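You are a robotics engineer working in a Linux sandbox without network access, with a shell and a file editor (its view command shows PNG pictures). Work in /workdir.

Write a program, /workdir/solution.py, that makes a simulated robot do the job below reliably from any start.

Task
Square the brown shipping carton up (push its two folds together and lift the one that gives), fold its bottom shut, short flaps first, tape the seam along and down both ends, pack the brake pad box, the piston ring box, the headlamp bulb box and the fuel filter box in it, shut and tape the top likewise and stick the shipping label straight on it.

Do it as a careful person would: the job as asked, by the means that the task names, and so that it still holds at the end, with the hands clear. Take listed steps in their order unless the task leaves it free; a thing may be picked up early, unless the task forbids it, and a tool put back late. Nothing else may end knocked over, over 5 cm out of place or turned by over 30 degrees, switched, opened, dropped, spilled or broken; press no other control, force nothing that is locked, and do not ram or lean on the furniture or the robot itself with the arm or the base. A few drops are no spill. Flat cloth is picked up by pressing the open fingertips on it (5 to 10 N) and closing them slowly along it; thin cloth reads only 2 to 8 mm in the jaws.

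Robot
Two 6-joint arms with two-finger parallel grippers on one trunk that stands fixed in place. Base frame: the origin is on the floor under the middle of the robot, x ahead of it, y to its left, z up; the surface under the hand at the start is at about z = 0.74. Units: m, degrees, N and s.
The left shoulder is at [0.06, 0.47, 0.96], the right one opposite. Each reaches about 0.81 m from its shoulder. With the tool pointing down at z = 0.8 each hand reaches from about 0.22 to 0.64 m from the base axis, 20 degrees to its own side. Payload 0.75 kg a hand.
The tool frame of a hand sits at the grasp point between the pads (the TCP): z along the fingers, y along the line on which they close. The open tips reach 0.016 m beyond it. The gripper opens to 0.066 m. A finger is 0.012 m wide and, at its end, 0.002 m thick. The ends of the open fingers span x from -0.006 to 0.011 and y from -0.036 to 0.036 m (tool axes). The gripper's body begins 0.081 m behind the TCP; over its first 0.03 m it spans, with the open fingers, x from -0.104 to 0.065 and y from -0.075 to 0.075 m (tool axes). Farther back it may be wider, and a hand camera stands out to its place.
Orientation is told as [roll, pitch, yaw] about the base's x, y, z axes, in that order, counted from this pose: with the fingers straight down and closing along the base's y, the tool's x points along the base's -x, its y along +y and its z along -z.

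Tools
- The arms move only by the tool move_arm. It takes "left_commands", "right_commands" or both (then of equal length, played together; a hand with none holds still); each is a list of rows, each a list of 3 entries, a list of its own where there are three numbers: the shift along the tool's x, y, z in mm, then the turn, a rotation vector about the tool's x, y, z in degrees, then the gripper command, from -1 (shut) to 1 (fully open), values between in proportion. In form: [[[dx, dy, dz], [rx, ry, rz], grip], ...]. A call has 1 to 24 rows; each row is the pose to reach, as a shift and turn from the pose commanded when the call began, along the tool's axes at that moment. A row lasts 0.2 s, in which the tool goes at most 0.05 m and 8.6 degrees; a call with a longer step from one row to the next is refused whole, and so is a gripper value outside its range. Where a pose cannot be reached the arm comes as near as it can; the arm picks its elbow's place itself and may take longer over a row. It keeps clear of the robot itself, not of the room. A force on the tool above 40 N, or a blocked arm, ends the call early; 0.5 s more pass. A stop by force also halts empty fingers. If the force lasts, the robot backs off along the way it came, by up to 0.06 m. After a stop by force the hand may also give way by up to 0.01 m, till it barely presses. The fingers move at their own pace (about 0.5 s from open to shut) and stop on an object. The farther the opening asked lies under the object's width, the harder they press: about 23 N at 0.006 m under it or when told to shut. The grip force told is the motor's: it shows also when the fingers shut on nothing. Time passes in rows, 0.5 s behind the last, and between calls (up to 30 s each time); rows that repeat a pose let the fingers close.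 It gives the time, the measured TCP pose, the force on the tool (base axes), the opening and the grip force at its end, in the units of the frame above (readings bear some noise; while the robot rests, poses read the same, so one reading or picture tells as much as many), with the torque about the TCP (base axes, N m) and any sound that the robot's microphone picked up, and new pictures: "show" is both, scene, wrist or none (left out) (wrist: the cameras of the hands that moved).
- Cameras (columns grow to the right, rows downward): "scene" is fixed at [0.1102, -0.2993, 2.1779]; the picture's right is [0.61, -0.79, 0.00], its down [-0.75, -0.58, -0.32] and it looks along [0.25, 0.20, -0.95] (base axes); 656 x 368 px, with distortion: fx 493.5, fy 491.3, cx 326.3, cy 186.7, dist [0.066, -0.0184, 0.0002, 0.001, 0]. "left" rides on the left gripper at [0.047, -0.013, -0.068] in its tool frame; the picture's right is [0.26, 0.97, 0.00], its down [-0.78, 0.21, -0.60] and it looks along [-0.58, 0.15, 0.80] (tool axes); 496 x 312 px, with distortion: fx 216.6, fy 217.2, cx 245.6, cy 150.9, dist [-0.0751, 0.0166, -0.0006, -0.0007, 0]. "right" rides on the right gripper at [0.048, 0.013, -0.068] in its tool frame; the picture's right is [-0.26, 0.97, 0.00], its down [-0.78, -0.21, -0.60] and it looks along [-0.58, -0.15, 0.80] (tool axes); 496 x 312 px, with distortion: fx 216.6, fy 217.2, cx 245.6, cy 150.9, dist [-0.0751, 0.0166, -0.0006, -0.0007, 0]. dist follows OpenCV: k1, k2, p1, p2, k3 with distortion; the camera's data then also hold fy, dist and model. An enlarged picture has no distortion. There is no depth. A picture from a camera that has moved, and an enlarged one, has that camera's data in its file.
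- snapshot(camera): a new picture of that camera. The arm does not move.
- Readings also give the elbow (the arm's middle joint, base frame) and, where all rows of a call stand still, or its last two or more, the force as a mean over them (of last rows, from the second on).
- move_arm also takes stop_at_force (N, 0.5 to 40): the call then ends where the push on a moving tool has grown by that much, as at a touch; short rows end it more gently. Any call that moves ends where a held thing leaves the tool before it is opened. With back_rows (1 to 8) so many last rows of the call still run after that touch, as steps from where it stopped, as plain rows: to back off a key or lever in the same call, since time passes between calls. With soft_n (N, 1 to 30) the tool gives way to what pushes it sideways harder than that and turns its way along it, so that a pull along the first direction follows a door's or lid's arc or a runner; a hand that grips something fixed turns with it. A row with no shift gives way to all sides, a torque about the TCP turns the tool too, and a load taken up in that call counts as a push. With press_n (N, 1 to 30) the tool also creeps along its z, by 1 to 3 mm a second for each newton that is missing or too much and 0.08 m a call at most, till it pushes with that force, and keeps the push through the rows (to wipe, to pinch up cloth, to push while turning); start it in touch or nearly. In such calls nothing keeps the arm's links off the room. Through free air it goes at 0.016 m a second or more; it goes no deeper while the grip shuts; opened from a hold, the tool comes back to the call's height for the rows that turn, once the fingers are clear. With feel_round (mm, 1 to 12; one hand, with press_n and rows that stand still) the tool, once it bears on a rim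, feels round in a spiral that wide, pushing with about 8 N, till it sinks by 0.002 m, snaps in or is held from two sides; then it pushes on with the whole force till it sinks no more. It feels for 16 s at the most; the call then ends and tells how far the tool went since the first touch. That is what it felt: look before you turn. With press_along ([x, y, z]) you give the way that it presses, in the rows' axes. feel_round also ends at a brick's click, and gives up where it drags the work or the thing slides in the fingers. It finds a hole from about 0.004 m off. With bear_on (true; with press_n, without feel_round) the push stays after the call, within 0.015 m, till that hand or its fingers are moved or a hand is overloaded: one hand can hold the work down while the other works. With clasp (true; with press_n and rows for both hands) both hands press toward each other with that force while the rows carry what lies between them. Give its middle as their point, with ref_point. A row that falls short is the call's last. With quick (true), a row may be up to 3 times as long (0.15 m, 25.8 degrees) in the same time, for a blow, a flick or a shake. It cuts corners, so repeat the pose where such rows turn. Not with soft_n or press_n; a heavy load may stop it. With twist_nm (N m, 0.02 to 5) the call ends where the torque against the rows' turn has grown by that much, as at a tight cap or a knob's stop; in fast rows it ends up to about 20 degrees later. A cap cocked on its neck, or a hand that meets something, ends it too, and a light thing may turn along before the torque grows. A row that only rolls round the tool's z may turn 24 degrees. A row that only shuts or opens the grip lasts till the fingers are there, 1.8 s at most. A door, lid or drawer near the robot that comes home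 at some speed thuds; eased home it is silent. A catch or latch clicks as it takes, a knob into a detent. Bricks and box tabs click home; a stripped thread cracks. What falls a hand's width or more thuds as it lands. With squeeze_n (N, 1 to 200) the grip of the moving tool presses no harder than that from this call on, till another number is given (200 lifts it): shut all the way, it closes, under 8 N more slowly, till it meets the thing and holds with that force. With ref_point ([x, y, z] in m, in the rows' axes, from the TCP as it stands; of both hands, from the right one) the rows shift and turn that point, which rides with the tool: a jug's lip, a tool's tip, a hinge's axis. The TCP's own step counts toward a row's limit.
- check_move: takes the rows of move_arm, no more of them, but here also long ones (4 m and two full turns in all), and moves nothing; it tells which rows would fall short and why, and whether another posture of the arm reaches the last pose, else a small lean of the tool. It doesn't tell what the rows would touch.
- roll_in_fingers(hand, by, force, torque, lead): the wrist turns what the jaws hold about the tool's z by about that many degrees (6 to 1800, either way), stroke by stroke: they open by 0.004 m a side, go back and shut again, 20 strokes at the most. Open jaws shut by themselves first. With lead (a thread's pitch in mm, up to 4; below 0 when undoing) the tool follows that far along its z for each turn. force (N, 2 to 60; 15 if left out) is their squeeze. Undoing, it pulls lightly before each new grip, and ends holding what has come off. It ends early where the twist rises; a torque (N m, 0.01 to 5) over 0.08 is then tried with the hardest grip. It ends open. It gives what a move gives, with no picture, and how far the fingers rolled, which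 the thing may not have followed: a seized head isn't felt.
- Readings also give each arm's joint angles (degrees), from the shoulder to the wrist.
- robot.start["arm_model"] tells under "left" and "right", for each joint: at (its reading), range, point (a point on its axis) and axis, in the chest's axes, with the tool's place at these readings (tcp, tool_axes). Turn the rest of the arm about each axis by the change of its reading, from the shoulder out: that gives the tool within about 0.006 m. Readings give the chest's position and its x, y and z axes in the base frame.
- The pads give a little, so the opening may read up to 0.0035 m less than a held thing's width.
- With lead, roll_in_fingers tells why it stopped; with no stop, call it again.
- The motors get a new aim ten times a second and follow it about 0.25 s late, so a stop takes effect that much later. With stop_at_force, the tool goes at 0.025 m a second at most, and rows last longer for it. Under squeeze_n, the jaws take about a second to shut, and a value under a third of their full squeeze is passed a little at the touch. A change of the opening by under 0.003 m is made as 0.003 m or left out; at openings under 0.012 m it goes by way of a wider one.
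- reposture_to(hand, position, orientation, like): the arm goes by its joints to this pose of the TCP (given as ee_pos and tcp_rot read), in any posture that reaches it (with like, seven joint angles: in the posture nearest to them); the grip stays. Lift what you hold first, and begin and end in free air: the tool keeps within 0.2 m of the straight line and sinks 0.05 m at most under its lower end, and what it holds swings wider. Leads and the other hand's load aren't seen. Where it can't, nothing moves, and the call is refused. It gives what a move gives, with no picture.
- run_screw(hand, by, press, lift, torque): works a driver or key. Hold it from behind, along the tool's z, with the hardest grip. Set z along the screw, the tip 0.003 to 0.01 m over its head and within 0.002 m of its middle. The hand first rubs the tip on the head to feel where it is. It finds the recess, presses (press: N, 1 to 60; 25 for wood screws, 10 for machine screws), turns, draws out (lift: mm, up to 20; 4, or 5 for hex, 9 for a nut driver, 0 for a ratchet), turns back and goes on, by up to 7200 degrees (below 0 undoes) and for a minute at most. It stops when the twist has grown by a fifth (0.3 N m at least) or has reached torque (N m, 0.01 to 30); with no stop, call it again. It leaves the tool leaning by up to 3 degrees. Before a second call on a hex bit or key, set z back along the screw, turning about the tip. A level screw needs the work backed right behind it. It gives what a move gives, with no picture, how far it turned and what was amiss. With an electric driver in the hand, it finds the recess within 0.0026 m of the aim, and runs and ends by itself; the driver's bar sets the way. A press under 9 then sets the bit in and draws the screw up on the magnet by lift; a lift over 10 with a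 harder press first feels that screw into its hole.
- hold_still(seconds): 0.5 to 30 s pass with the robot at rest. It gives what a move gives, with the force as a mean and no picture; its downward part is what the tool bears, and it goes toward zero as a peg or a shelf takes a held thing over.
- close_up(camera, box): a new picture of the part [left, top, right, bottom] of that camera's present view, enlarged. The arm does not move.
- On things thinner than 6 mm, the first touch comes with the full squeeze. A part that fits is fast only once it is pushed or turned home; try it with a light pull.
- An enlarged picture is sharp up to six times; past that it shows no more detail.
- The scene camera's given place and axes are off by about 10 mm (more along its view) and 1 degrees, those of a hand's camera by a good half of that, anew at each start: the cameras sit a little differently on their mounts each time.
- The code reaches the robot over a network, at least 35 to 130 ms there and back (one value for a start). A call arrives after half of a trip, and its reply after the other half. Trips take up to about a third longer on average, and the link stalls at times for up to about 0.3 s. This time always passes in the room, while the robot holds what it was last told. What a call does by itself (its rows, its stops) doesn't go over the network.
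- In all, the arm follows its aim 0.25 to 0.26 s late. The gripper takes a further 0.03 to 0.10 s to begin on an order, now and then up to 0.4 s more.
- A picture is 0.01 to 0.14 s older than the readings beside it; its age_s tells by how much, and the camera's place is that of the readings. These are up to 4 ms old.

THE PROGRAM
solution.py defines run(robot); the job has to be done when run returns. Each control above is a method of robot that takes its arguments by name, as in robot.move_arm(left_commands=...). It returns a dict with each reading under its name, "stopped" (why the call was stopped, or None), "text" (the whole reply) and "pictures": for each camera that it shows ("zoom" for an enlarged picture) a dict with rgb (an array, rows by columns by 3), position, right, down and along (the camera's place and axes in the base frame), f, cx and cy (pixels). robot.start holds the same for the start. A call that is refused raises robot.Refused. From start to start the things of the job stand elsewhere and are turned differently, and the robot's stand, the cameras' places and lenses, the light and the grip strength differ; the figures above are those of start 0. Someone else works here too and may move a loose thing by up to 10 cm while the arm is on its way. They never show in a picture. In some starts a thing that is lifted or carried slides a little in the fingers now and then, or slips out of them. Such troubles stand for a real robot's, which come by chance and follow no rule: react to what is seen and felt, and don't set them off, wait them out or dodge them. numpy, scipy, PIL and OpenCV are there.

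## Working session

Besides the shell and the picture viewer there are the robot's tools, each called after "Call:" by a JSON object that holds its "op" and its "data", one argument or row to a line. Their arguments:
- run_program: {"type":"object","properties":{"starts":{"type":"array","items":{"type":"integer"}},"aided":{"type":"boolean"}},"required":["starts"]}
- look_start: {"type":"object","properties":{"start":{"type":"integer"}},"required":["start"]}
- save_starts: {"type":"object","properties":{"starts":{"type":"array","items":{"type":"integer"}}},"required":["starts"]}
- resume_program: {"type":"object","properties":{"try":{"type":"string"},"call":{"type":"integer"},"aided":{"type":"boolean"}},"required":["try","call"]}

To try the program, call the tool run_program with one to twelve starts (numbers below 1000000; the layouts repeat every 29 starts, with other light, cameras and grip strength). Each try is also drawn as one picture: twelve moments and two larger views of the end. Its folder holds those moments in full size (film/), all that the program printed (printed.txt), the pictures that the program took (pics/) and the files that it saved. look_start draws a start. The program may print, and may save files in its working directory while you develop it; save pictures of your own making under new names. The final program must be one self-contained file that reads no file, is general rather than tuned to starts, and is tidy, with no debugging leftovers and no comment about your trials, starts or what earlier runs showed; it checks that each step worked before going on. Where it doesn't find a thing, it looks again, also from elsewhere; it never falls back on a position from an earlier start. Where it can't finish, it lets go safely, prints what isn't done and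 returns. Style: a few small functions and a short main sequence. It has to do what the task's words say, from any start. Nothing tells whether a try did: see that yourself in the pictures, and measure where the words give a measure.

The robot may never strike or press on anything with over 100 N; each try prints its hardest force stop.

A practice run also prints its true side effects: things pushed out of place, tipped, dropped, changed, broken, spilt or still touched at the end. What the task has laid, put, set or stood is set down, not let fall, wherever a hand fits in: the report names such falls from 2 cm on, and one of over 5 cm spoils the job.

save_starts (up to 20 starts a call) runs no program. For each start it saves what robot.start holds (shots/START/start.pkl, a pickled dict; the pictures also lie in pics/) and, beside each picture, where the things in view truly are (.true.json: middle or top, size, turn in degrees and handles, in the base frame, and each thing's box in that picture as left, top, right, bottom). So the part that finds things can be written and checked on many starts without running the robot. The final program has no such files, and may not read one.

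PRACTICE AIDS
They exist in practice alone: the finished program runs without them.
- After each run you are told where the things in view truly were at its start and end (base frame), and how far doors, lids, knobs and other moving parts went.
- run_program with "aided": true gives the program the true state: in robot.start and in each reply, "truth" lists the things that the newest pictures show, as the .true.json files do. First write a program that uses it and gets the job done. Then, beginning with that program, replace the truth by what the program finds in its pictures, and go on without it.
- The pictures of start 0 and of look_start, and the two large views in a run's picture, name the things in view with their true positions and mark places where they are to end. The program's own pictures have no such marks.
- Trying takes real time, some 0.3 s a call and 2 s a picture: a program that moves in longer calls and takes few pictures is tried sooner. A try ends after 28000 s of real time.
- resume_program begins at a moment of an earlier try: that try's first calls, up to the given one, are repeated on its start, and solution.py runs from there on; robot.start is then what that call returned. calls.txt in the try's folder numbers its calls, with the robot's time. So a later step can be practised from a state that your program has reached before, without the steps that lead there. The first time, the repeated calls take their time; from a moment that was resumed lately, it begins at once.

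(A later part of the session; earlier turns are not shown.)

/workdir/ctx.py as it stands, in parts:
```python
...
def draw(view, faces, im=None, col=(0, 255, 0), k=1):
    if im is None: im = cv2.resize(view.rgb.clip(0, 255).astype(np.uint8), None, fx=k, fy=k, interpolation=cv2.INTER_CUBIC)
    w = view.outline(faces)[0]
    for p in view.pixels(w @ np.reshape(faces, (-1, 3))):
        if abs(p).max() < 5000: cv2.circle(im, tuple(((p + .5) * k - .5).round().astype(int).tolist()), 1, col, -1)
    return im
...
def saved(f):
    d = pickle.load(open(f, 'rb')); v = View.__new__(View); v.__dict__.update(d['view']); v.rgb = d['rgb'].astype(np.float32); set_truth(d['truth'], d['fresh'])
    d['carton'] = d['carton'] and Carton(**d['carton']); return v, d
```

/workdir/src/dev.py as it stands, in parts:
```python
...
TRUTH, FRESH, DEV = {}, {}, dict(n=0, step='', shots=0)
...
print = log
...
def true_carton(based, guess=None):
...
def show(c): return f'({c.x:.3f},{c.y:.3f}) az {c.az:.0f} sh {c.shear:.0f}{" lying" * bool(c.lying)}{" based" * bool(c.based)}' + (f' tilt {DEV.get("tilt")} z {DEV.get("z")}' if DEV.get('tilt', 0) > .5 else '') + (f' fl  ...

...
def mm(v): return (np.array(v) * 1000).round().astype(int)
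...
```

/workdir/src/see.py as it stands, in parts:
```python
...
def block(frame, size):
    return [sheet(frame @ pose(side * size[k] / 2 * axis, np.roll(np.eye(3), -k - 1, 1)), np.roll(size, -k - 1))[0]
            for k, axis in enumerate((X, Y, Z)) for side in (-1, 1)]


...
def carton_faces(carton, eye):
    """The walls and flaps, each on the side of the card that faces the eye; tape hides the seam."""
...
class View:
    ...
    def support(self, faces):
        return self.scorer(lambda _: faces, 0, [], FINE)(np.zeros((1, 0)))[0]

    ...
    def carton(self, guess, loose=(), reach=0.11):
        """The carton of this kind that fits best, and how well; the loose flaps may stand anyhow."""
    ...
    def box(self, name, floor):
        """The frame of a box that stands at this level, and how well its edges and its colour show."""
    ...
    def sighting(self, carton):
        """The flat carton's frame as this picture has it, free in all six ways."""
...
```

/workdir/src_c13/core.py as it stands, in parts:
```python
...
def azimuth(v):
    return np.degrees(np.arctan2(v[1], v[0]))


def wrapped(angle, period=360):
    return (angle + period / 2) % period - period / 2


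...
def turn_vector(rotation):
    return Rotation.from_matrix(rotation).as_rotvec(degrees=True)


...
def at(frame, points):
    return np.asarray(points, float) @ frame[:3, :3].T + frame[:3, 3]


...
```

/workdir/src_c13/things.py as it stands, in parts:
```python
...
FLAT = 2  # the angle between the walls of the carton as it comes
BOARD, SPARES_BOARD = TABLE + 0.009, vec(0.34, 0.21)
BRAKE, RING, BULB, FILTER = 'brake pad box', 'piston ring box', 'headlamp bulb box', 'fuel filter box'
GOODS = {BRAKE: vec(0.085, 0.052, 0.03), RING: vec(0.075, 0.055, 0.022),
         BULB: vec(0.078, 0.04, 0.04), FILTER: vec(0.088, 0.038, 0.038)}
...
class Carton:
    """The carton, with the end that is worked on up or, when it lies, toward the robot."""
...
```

View /workdir/runs/151_start68/film.png

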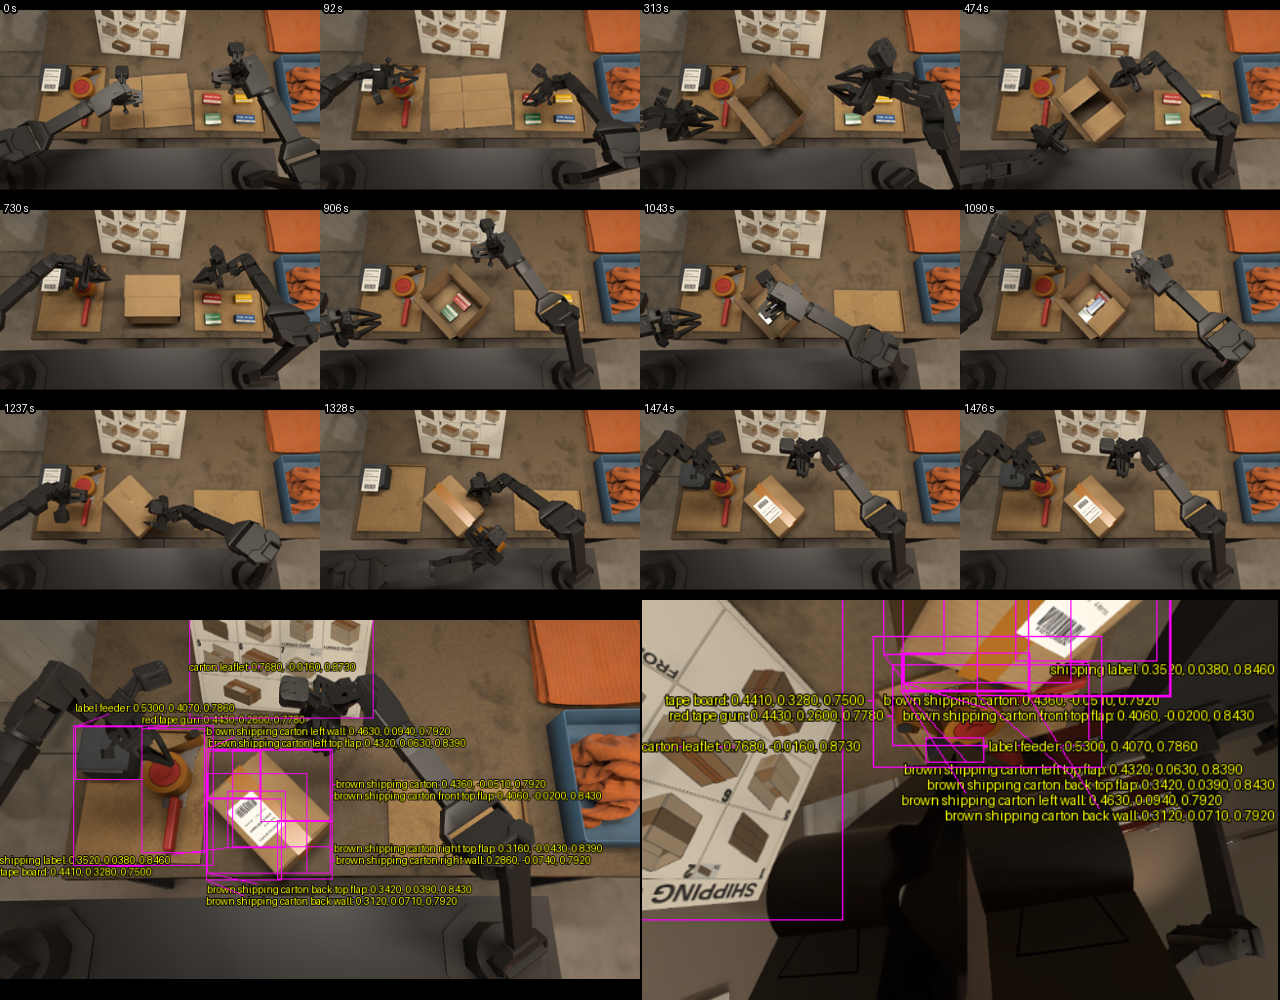

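```bash
cd /workdir; cat ctx.py t11.py; tail -12 runs/151_start71/log.txt; grep -A22 "== 9" runs/151_start86/log.txt | cut -c1-150; grep -A8 "== 10" runs/151_start56/log.txt | cut -c1-150; ls runs/151_start62
```

```text
import pickle, glob, sys, time, os, json
import numpy as np
np.set_printoptions(precision=3, suppress=True, linewidth=220)
R_ = lambda f: open('/workdir/src/' + f).read()
VERBOSE, CHUNK, LAST, SAVE, USE_TRUTH = [], 24, 99, False, True
exec(R_('core.py') + R_('things.py') + R_('see.py') + R_('job.py') + R_('dev.py').replace('print = log', ''))
cv2.setNumThreads(1)
from sheet import sheet as montage
def set_truth(truth, fresh=None):
    TRUTH.clear(); TRUTH.update(truth); FRESH.clear(); FRESH.update(truth if fresh is None else fresh)
def given(p): return pose(p['position'], np.column_stack([p[w] for w in ('right', 'down', 'along')]))
def draw(view, faces, im=None, col=(0, 255, 0), k=1):
    if im is None: im = cv2.resize(view.rgb.clip(0, 255).astype(np.uint8), None, fx=k, fy=k, interpolation=cv2.INTER_CUBIC)
    w = view.outline(faces)[0]
    for p in view.pixels(w @ np.reshape(faces, (-1, 3))):
        if abs(p).max() < 5000: cv2.circle(im, tuple(((p + .5) * k - .5).round().astype(int).tolist()), 1, col, -1)
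    return im
def delta(p): return pose(p[:3], cv2.Rodrigues(np.radians(p[3:6]))[0])
def world():
    faces = carton_faces(replace(true_carton(False), shear=FLAT), vec(0,0,2))
    for k in GOODS:
        if k in TRUTH: faces += block(pose(TRUTH[k]['centre'], turn(Z, TRUTH[k]['yaw'])), GOODS[k])
    if 'shipping label' in TRUTH: faces += sheet(true_label(), LABEL)
    return np.array(faces)
def start_truth(s):
    T = json.load(open(glob.glob(f'shots/{s}/pics/*scene*.true.json')[0])); T = T if isinstance(T, list) else T.get('things', T)
    set_truth({t['name'].replace('brown shipping carton ', ''): t for t in T}); return pickle.load(open(f'shots/{s}/start.pkl', 'rb'))
def cover(v, last):
    for hand in SIDE:
        c, r = arm_balls(hand, np.delete(last[hand + '_joint angles'], 2).astype(float))
        for p, a in zip(v.pixels(c), r * v.focal[0] / norm(c - v.eye, axis=1)): cv2.circle(v.covered, p.round().astype(int).tolist(), int(a), 1, -1)
def scene_fix(v, faces):
    """Transform that takes the given scene camera to the true one."""
    pivot = vec(.45, 0, .75)
    def move(p): return pose(pivot) @ delta(p) @ pose(-pivot)
    shape = lambda p: at(move(p), faces)
    best = []
    for seed in range(6):
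        p = (seed > 0) * np.random.default_rng(seed).normal(size=6) * vec(.015, .015, .003, .2, .2, .5)
        p = v.improve(shape, p, vec(.02, .02, .01, .3, .3, 1), COARSE, count=600)
        p = v.refine(shape, p, (.008, .008, .012, .4, .4, .8), count=400, cost=lambda p: ((p[..., 3:5] / .5) ** 2).sum(-1) * .5); best.append((v.support(shape(p)), p))
    return inv(move(max(best, key=lambda b: b[0])[1]))
exec(os.environ.get('SET', ''))
def saved(f):
    d = pickle.load(open(f, 'rb')); v = View.__new__(View); v.__dict__.update(d['view']); v.rgb = d['rgb'].astype(np.float32); set_truth(d['truth'], d['fresh'])
    d['carton'] = d['carton'] and Carton(**d['carton']); return v, d
exec(open('ctx.py').read())
fs = sorted(glob.glob(f'runs/{sys.argv[1]}/*{sys.argv[2]}*.pkl'))[slice(*eval(sys.argv[3]))] if len(sys.argv) > 3 else sorted(glob.glob(f'runs/{sys.argv[1]}/*{sys.argv[2]}*.pkl'))
ims = []
for f in fs:
    v, d = saved(f); im = v.rgb.astype(np.uint8).copy(); im[cv2.Canny(v.covered * 255, 50, 100) > 0] = (255, 0, 255); ims.append(im)
montage(ims, 3, 'v/a.png', (496, 312), [f.split('/')[-1][:-4] for f in fs])
   held  [ 2  2 -1] f5 [3 2 0] f5.5 [2 9 9] f5 [-1  7  8] f5.5
  376 (0.345,-0.032) az 38 sh 87 m 44 
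   tape [58 58 57 57 58 57] [47 44 46] [58 59 60 60 60 60] [66 62 61]
== 6 tip_over 387 t=662
  424 (0.443,-0.125) az 88 sh 93 lying based fl [1 0 0 1] m 43 
== 7 stand_up 424 t=720
  443 (0.355,-0.044) az 34 sh 92 based fl [2 0 0 1] m 41 
== 8 spread 443 t=752
  467 (0.346,-0.035) az 39 sh 91 based fl [  2   0 -13 -25] m 42 
  489 (0.346,-0.032) az 38 sh 91 based fl [  1   1 -13 -25] m 43 !! TRUE (0.349,-0.028) az 38 sh 92 based fl [  1   0 -25 -25]
FAILED could not put the carton in place with its long flaps spread
== end call 511 t 856.6
== 9 pack 571 t=974
  581 brake pad box [ 440 -271] 13 m 11 err [-3  1  0] 0
  611 brake pad box [438  10] 48 m 6 err [-6  1  1] -1
  622 piston ring box [ 468 -367] 20 m 6 err [-4  1  0] 0
  628 piston ring box [ 465 -380] 109 m 4 err [ -7 -12   0] 89
  632 piston ring box [ 462 -349] 20 m 8 err [-10  19   0] 0
  638 piston ring box [ 451 -342] 110 m 3 err [-21  26   0] -90
Trouble in trying to pack the piston ring box: it does not keep its place
  646 piston ring box [ 468 -366] 19 m 5 err [-4  2  0] -1
  654 piston ring box [ 465 -380] 109 m 4 err [ -7 -12   0] 89
  658 piston ring box [ 465 -350] 21 m 4 err [-7 18  0] 1
  664 piston ring box [ 451 -341] 110 m 3 err [-21  27   0] -90
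Trouble in trying to pack the piston ring box: it does not keep its place
  672 piston ring box [ 469 -366] 20 m 5 err [-3  2  0] 0
  678 piston ring box [ 461 -349] 21 m 4 err [-11  19   0] 1
  684 piston ring box [ 468 -360] 20 m 4 err [-4  8  0] 0
   NOTE 693 stopped in row 3 (right hand): the force on the tool changed by as much as was asked; the commanded pose now lies on the row's line, as fa
Trouble in trying to pack the piston ring box: stopped in row 3 (right hand): the force on the tool changed by as much as was asked; the commanded pos
  702 piston ring box [ 471 -358] 13 m 7 err [-3  0  0] -2
  710 piston ring box [ 460 -348] 105 m 5 err [-14  10   0] -90
  713 piston ring box NOT FOUND [2]
Trouble in trying to pack the piston ring box: the piston ring box was not found
  721 piston ring box [ 471 -357] 15 m 6 err [-3  1  0] 0
== 10 fold_short_flaps 779 t=1278
  806 (0.428,0.051) az 49 sh 92 based fl [  3  -1 -25 -26] m 44 
  832 (0.429,0.053) az 49 sh 92 based fl [ 64  -1 -25 -26] m 51 
  859 (0.432,0.056) az 50 sh 92 based fl [ 64  66 -25 -26] m 52 
   NOTE 882 stopped in row 3 (right hand): the force on the tool passed its limit at 44 N (the readings are from after the stop); the commanded pose i
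   NOTE 883 stopped in row 16 (right hand): the force on the tool passed its limit at 40 N (the readings are from after the stop); the commanded pose 
Trouble in trying to fold the short flaps: stopped in row 16 (right hand): the force on the tool passed its limit at 40 N (the readings are from after
  891 (0.431,0.057) az 50 sh 92 based fl [ 64  90 -25 -25] m 48 
   NOTE 908 stopped in row 3 (right hand): the force on the tool passed its limit at 47 N (the readings are from after the stop); the commanded pose i
0003_survey_scene.pkl
0007_survey_right.pkl
0011_survey_right.pkl
calls.txt
film
film.png
log.txt
pics
printed.txt
solution.py
state.pkl
```

```bash
cd /workdir; export OMP_NUM_THREADS=1; cat > t15.py <<'EOF'
exec(open('ctx.py').read())
ims = []; names = []
for f in sys.argv[1:]:
    f = glob.glob(f'runs/{f}*.pkl')[0]; v, d = saved(f); im = v.rgb.astype(np.uint8).copy(); im[cv2.Canny(v.covered * 255, 50, 100) > 0] = (255, 0, 255); ims.append(im); names.append(f[9:-4])
montage(ims, 3, 'v/a.png', (496, 312), names)
EOF
python3 t15.py 151_start62/0003 151_start62/0007 151_start62/0011 151_start86/0622 151_start86/0628 151_start86/0632 151_start86/0638 151_start86/0678 151_start71/0489
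```

```text
Traceback (most recent call last):
  File "/workdir/t15.py", line 4, in <module>
    f = glob.glob(f'runs/{f}*.pkl')[0]; v, d = saved(f); im = v.rgb.astype(np.uint8).copy(); im[cv2.Canny(v.covered * 255, 50, 100) > 0] = (255, 0, 255); ims.append(im); names.append(f[9:-4])
        ~~~~~~~~~~~~~~~~~~~~~~~~~~~^^^
IndexError: list index out of range
```

View /workdir/v/a.png

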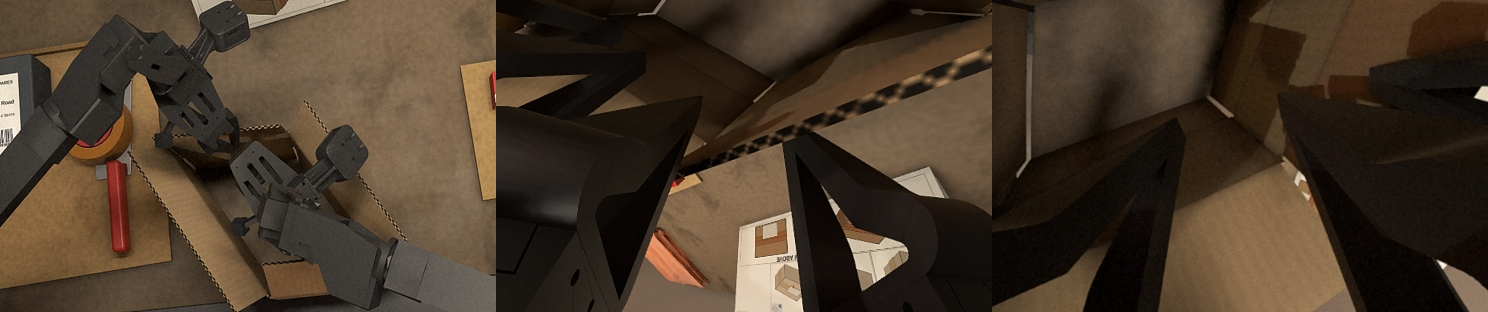

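```bash
cd /workdir; export OMP_NUM_THREADS=1; ls runs/151_start86/06[2-8]*.pkl runs/151_start71/04[89]*.pkl | xargs -n1 basename | tr '\n' ' '; sed -i 's|f = glob.glob(f.runs/{f}\*.pkl.)\[0\]|f = nearest(f)|' t15.py; cat >> ctx.py <<'EOF'
def nearest(spec):
    run, n = spec.split('/'); return max((f for f in glob.glob(f'runs/{run}/0*.pkl') + glob.glob(f'runs/{run}/1*.pkl') if int(os.path.basename(f)[:4]) <= int(n)))
EOF
python3 t15.py 151_start62/0003 151_start62/0007 151_start62/0011 151_start86/0622 151_start86/0628 151_start86/0632 151_start86/0638 151_start86/0678 151_start71/0489
```

```text
0488_spread_scene.pkl 0497_spread_scene.pkl 0622_pack_right.pkl 0628_pack_right.pkl 0632_pack_right.pkl 0638_pack_right.pkl 0641_pack_scene.pkl 0646_pack_right.pkl 0654_pack_right.pkl 0658_pack_right.pkl 0664_pack_right.pkl 0667_pack_scene.pkl 0672_pack_right.pkl 0678_pack_right.pkl 0684_pack_right.pkl 
```

View /workdir/v/a.png

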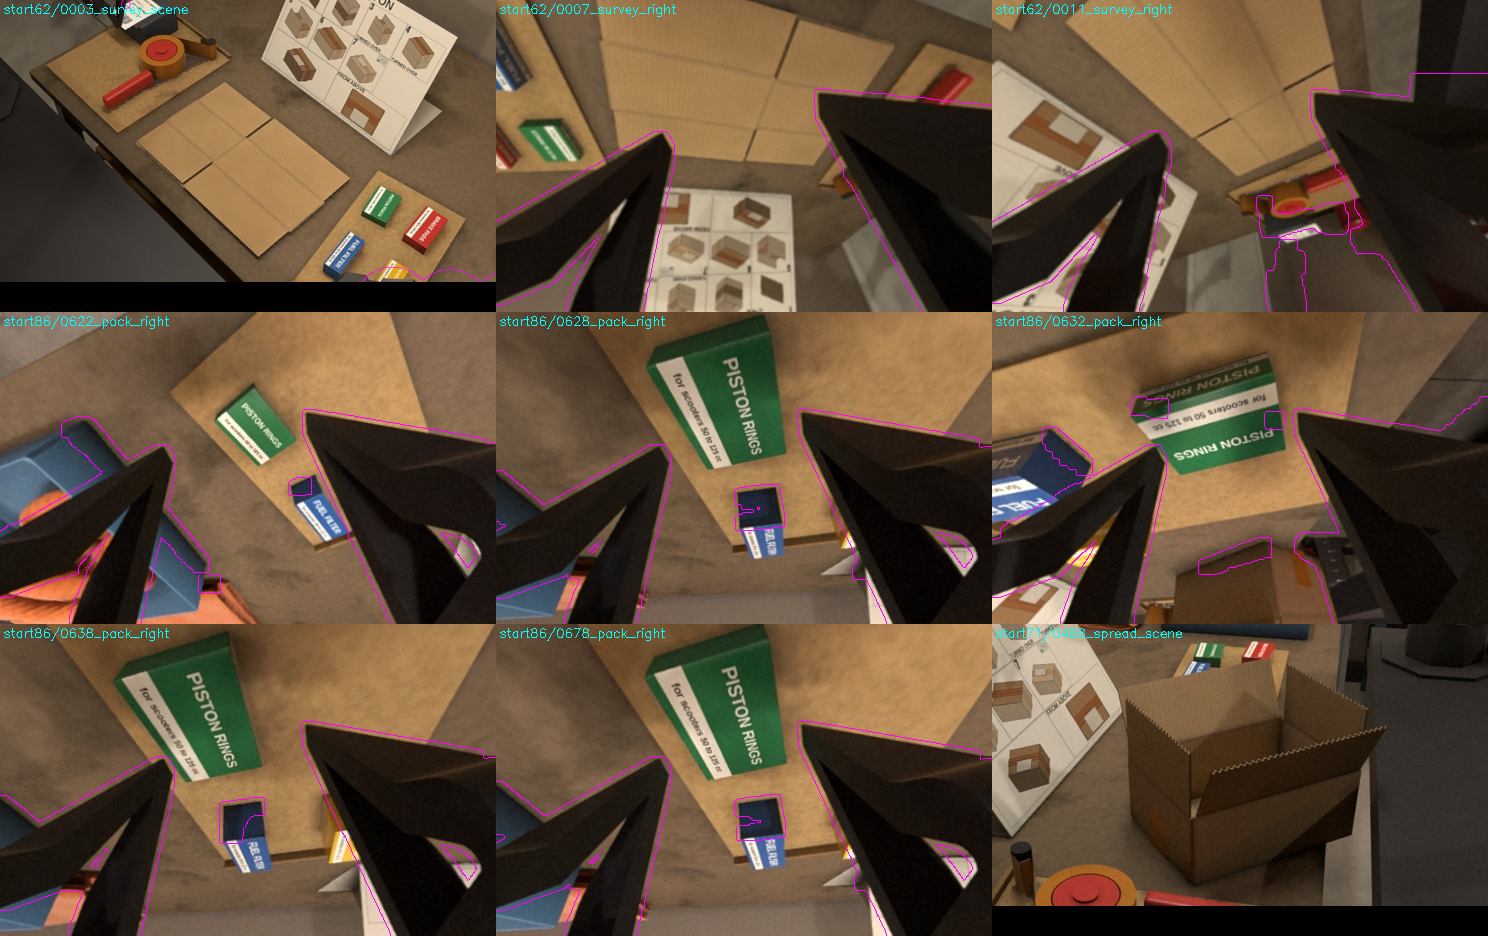

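```bash
cd /workdir; export OMP_NUM_THREADS=1; cat > t16.py <<'EOF'
exec(open('ctx.py').read())
ims = []
v, d = saved(nearest('151_start62/3')); t = replace(true_carton(False), shear=FLAT); print(show(t), v.eye)
for y in (-.08, .08):
    c, m = v.carton(Carton(0.43, y, 95, FLAT, True)); print(show(c), m, v.support(carton_faces(c, v.eye)))
c2, m = v.carton(t, reach=.03); print('from truth', show(c2), m)
F = v.sighting(t); model = at(inv(t.level), carton_faces(t, v.eye)); print('free', F[:3, 3], turn_vector(F[:3, :3]), v.support(at(F, model)))
c, m = v.carton(Carton(0.43, -.08, 95, FLAT, True))
ims.append(draw(v, carton_faces(c, v.eye))); ims.append(draw(v, at(F, model)))
for n in (622, 628, 632, 678):
    v, d = saved(nearest(f'151_start86/{n}')); T = TRUTH[RING]; size = GOODS[RING]; out = []
    for dz in (-.004, 0, .004, .008, .012, .016):
        f, m = v.box(RING, BOARD + dz); out.append(f'{dz * 1000:.0f}: {mm(f[:2, 3] - T["centre"][:2])} {wrapped(azimuth(f[:3, 0]) - T["yaw"], 180):.0f} m{m:.1f}')
    print(n, *out, sep=' | ')
    f, m = v.box(RING, BOARD); ims.append(draw(v, block(f, size)))
montage(ims, 3, 'v/a.png', (496, 312), [''] * 6)
EOF
python3 t16.py; grep offsets runs/151_start86/log.txt; grep -h "offsets" runs/151_*/log.txt | head -20
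```

```text
(0.420,-0.010) az 90 sh 2 lying fl [0 0 0 0] [-0.138 -0.668  1.896]
(0.374,-0.031) az 91 sh 2 lying fl [0 0 0 0] 7.64917870895238 9.957896026099723
(0.374,-0.030) az 91 sh 2 lying fl [0 0 0 0] 6.300726206344642 9.81724898641308
from truth (0.374,-0.031) az 91 sh 2 lying fl [0 0 0 0] 8.704929086604325
free [ 0.391 -0.015  0.719] [ 0.871  0.432 90.332] 26.40985648805896
622 | -4: [-1  1] -0 m6.4 | 0: [-4  1] 0 m5.9 | 4: [-6  2] -1 m4.3 | 8: [ -4 -12] -2 m3.3 | 12: [-18  21] -0 m4.3 | 16: [-13  24] 0 m3.5
628 | -4: [0 2] -0 m12.4 | 0: [ -7 -12] 89 m4.0 | 4: [-9 -2] -0 m7.0 | 8: [-3 -1] -0 m5.3 | 12: [ -5 -12] -90 m3.9 | 16: [-6 -2] -0 m5.8
632 | -4: [-4  4] -0 m9.2 | 0: [-10  19] 0 m7.9 | 4: [ 0 -5] -0 m4.2 | 8: [ 1 -9] -0 m4.5 | 12: [  3 -13] -0 m3.8 | 16: [  4 -29] -89 m3.6
678 | -4: [0 2] -0 m12.2 | 0: [-11  19] 1 m4.4 | 4: [-8 -2] -0 m6.9 | 8: [-3  0] -0 m4.9 | 12: [ -4 -11] -90 m4.2 | 16: [-5 -2] -0 m5.8
   offsets [ 0.9 -0.7  1.  -3.2  1.2  0.6] [ 1.2  0.1 -0.3 -2.9  1.4 -1.6]
   offsets [ 1.  -0.3  0.2 -3.8 -0.7  2.7] [ 0.1 -0.4  0.4  0.5 -1.9  0.4]
   offsets [ 1.2 -0.2  0.2 -0.3 -1.1 -3.9] [-0.1 -0.2  0.2 -2.1  3.   0.1]
   offsets [-0.  -0.3  0.1  0.1 -0.1 -2.7] [ 0.9 -0.2  0.2 -2.3 -0.2  1.4]
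   offsets [ 0.5 -0.3  0.1  0.3 -1.3 -0.3] [-0.1 -0.3  0.4 -0.7 -0.3  2.2]
   offsets [ 1.3 -0.1  0.  -4.6  0.2  2.2] [ 0.6 -0.4  0.2  0.1 -1.8  0.6]
   offsets [ 0.4 -0.4  0.3 -1.3  1.5 -1.7] [ 0.3 -0.1  0.2 -0.3  0.9 -0.7]
   offsets [ 0.8  0.  -0.2 -3.6  1.4 -1.3] [ 1.5  0.2 -0.1 -2.  -1.5  2.6]
   offsets [-1.1 -0.2  0.5  2.4  0.1 -1.5] [-1.3 -0.4 -0.   4.2  0.7  3.7]
   offsets [ 0.9 -0.7  1.  -3.2  1.2  0.6] [ 1.2  0.1 -0.3 -2.9  1.4 -1.6]
```

View /workdir/v/a.png

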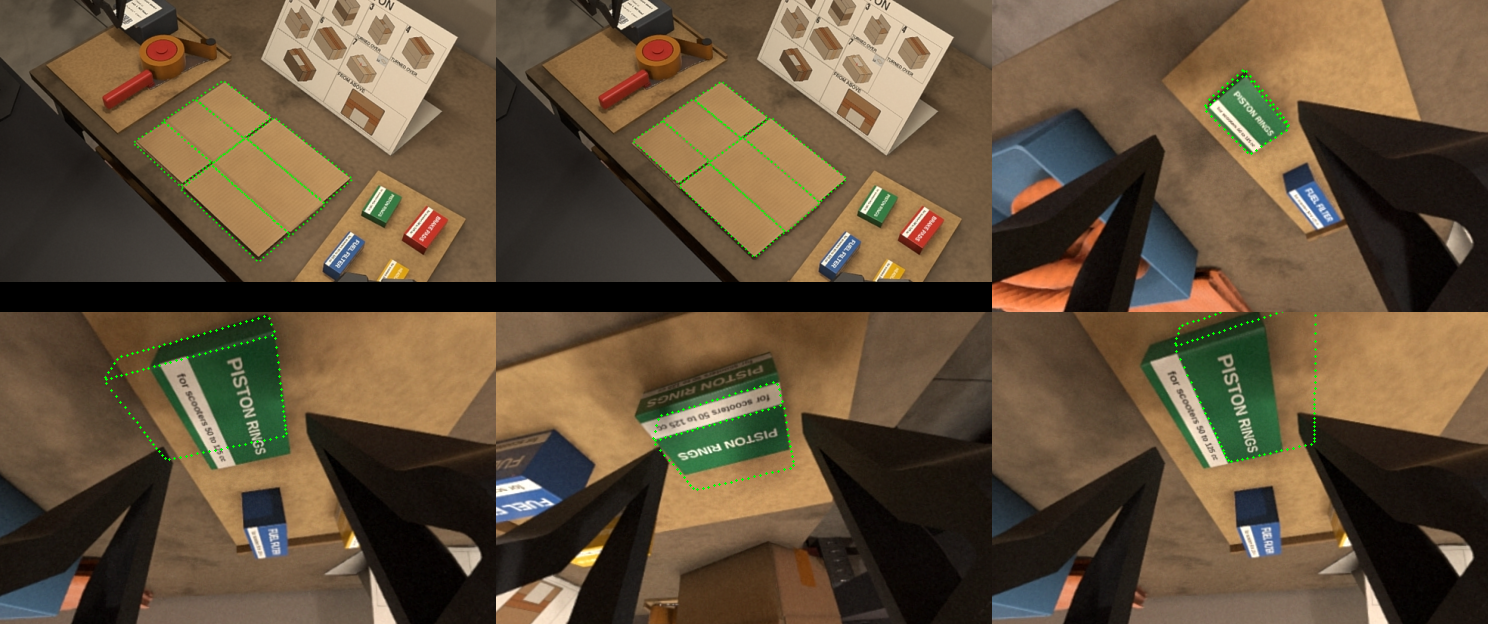

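```bash
cd /workdir; export OMP_NUM_THREADS=1; sed -n '/== 9/,/== 10/p' runs/151_start56/log.txt | cut -c1-220; sed -n '700,722p' runs/151_start56/calls.txt | cut -c1-110 | awk '{printf "%s; ", $0}'; echo; for s in 34 68 80 73 58 59; do grep -B1 "== 10" runs/151_start$s/log.txt | head -1; done; python3 t15.py 151_start56/660 151_start56/696 151_start56/720 151_start56/730 151_start56/778 151_start56/891
```

```text
== 9 pack 585 t=1014
  595 brake pad box [ 504 -209] 141 m 8 err [-7 -7  0] -1
  622 brake pad box [464  21] 51 m 6 err [-2 -6  1] -2
  633 piston ring box [ 446 -291] 148 m 9 err [-9 -6  0] -1
  639 piston ring box [ 455 -275] 148 m 5 err [ 0 10  0] -1
  643 piston ring box [ 448 -291] 148 m 5 err [-7 -6  0] -1
  648 piston ring box [ 448 -285] 148 m 6 err [-7  0  0] -1
  669 piston ring box [396  73] 47 m 6 err [-4 -6  2] -2
  680 headlamp bulb box [ 626 -296] 145 m 8 err [-9 -9  0] -2
   NOTE 713 the right forearm leant on something, up to 11 N | stopped in row 1 (right hand): the force on the tool passed its limit at 40 N (the readings are from after the stop); the commanded pose is now the measured 
Trouble in trying to pack the headlamp bulb box: stopped in row 1 (right hand): the force on the tool passed its limit at 40 N (the readings are from after the stop); the commanded pose is now the measured one
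  719 (0.377,0.069) az 58 sh 92 based fl [  4  -1 -24 -24] m 44 
  735 headlamp bulb box [436  30] 57 m 0 7 err [  4  -2 -27] -1
  746 fuel filter box [ 569 -378] 143 m 10 err [-9 -8  0] -1
  754 fuel filter box [ 569 -377] 143 m 7 err [-9 -7  0] -1
  778 fuel filter box [371  67] 153 m 7 err [-10 -11  17] 3
   pad [  9 -59 -32] y0 t3 ring [  3  -5 -37] y0 t3 bulb [ -8 -66   2] y0 t3 filter [ 4  2 -3] y-88 t9
== 10 fold_short_flaps 779 t=1278
700 1173.9 s snapshot; 701 1175.8 s move_arm; 702 1177.3 s move_arm; 703 1178.1 s move_arm; 704 1178.9 s move_arm; 705 1180.7 s move_arm; 706 1182.1 s move_arm; 707 1186.3 s move_arm; 708 1189.2 s move_arm; 709 1189.9 s move_arm; 710 1190.8 s move_arm; 711 1191.5 s move_arm; 712 1192.7 s move_arm; 713 1193.6 s move_arm; 714 1194.8 s move_arm; 715 1198.0 s move_arm; 716 1200.6 s move_arm; 717 1201.4 s reposture_to; 718 1201.5 s close_up; 719 1203.2 s snapshot; 720 1204.2 s move_arm; 721 1206.0 s move_arm; 722 1207.0 s move_arm; 
   pad [  3 -58 -31] y2 ring [  5  56 -36] y-3 t3 bulb [  5   1 -28] y1 t3 filter [ 2 -1 11] y-90 t3
   pad [  3 -59 -31] y-0 ring [  4  58 -36] y-0 t3 bulb [  5   0 -28] y-1 t3 filter [-2 -1 11] y90 t3
   pad [  1 -59 -31] y1 ring [  2  57 -36] y-0 t3 bulb [  2   1 -26] y-0 filter [-2  1 13] y90
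   pad [  3 -58 -31] y2 ring [  6  57 -36] y1 t3 bulb [  2   2 -26] y-0 filter [-1 -4 13] y90
   pad [  4 -57 -31] y3 ring [  2  58 -36] y0 t3 bulb [  0  -1 -26] y0 filter [ 4 -2 13] y-90
   pad [  5 -56 -31] y4 ring [  4  58 -36] y-0 t3 bulb [  2   1 -26] y-0 filter [ 4  1 13] y89
```

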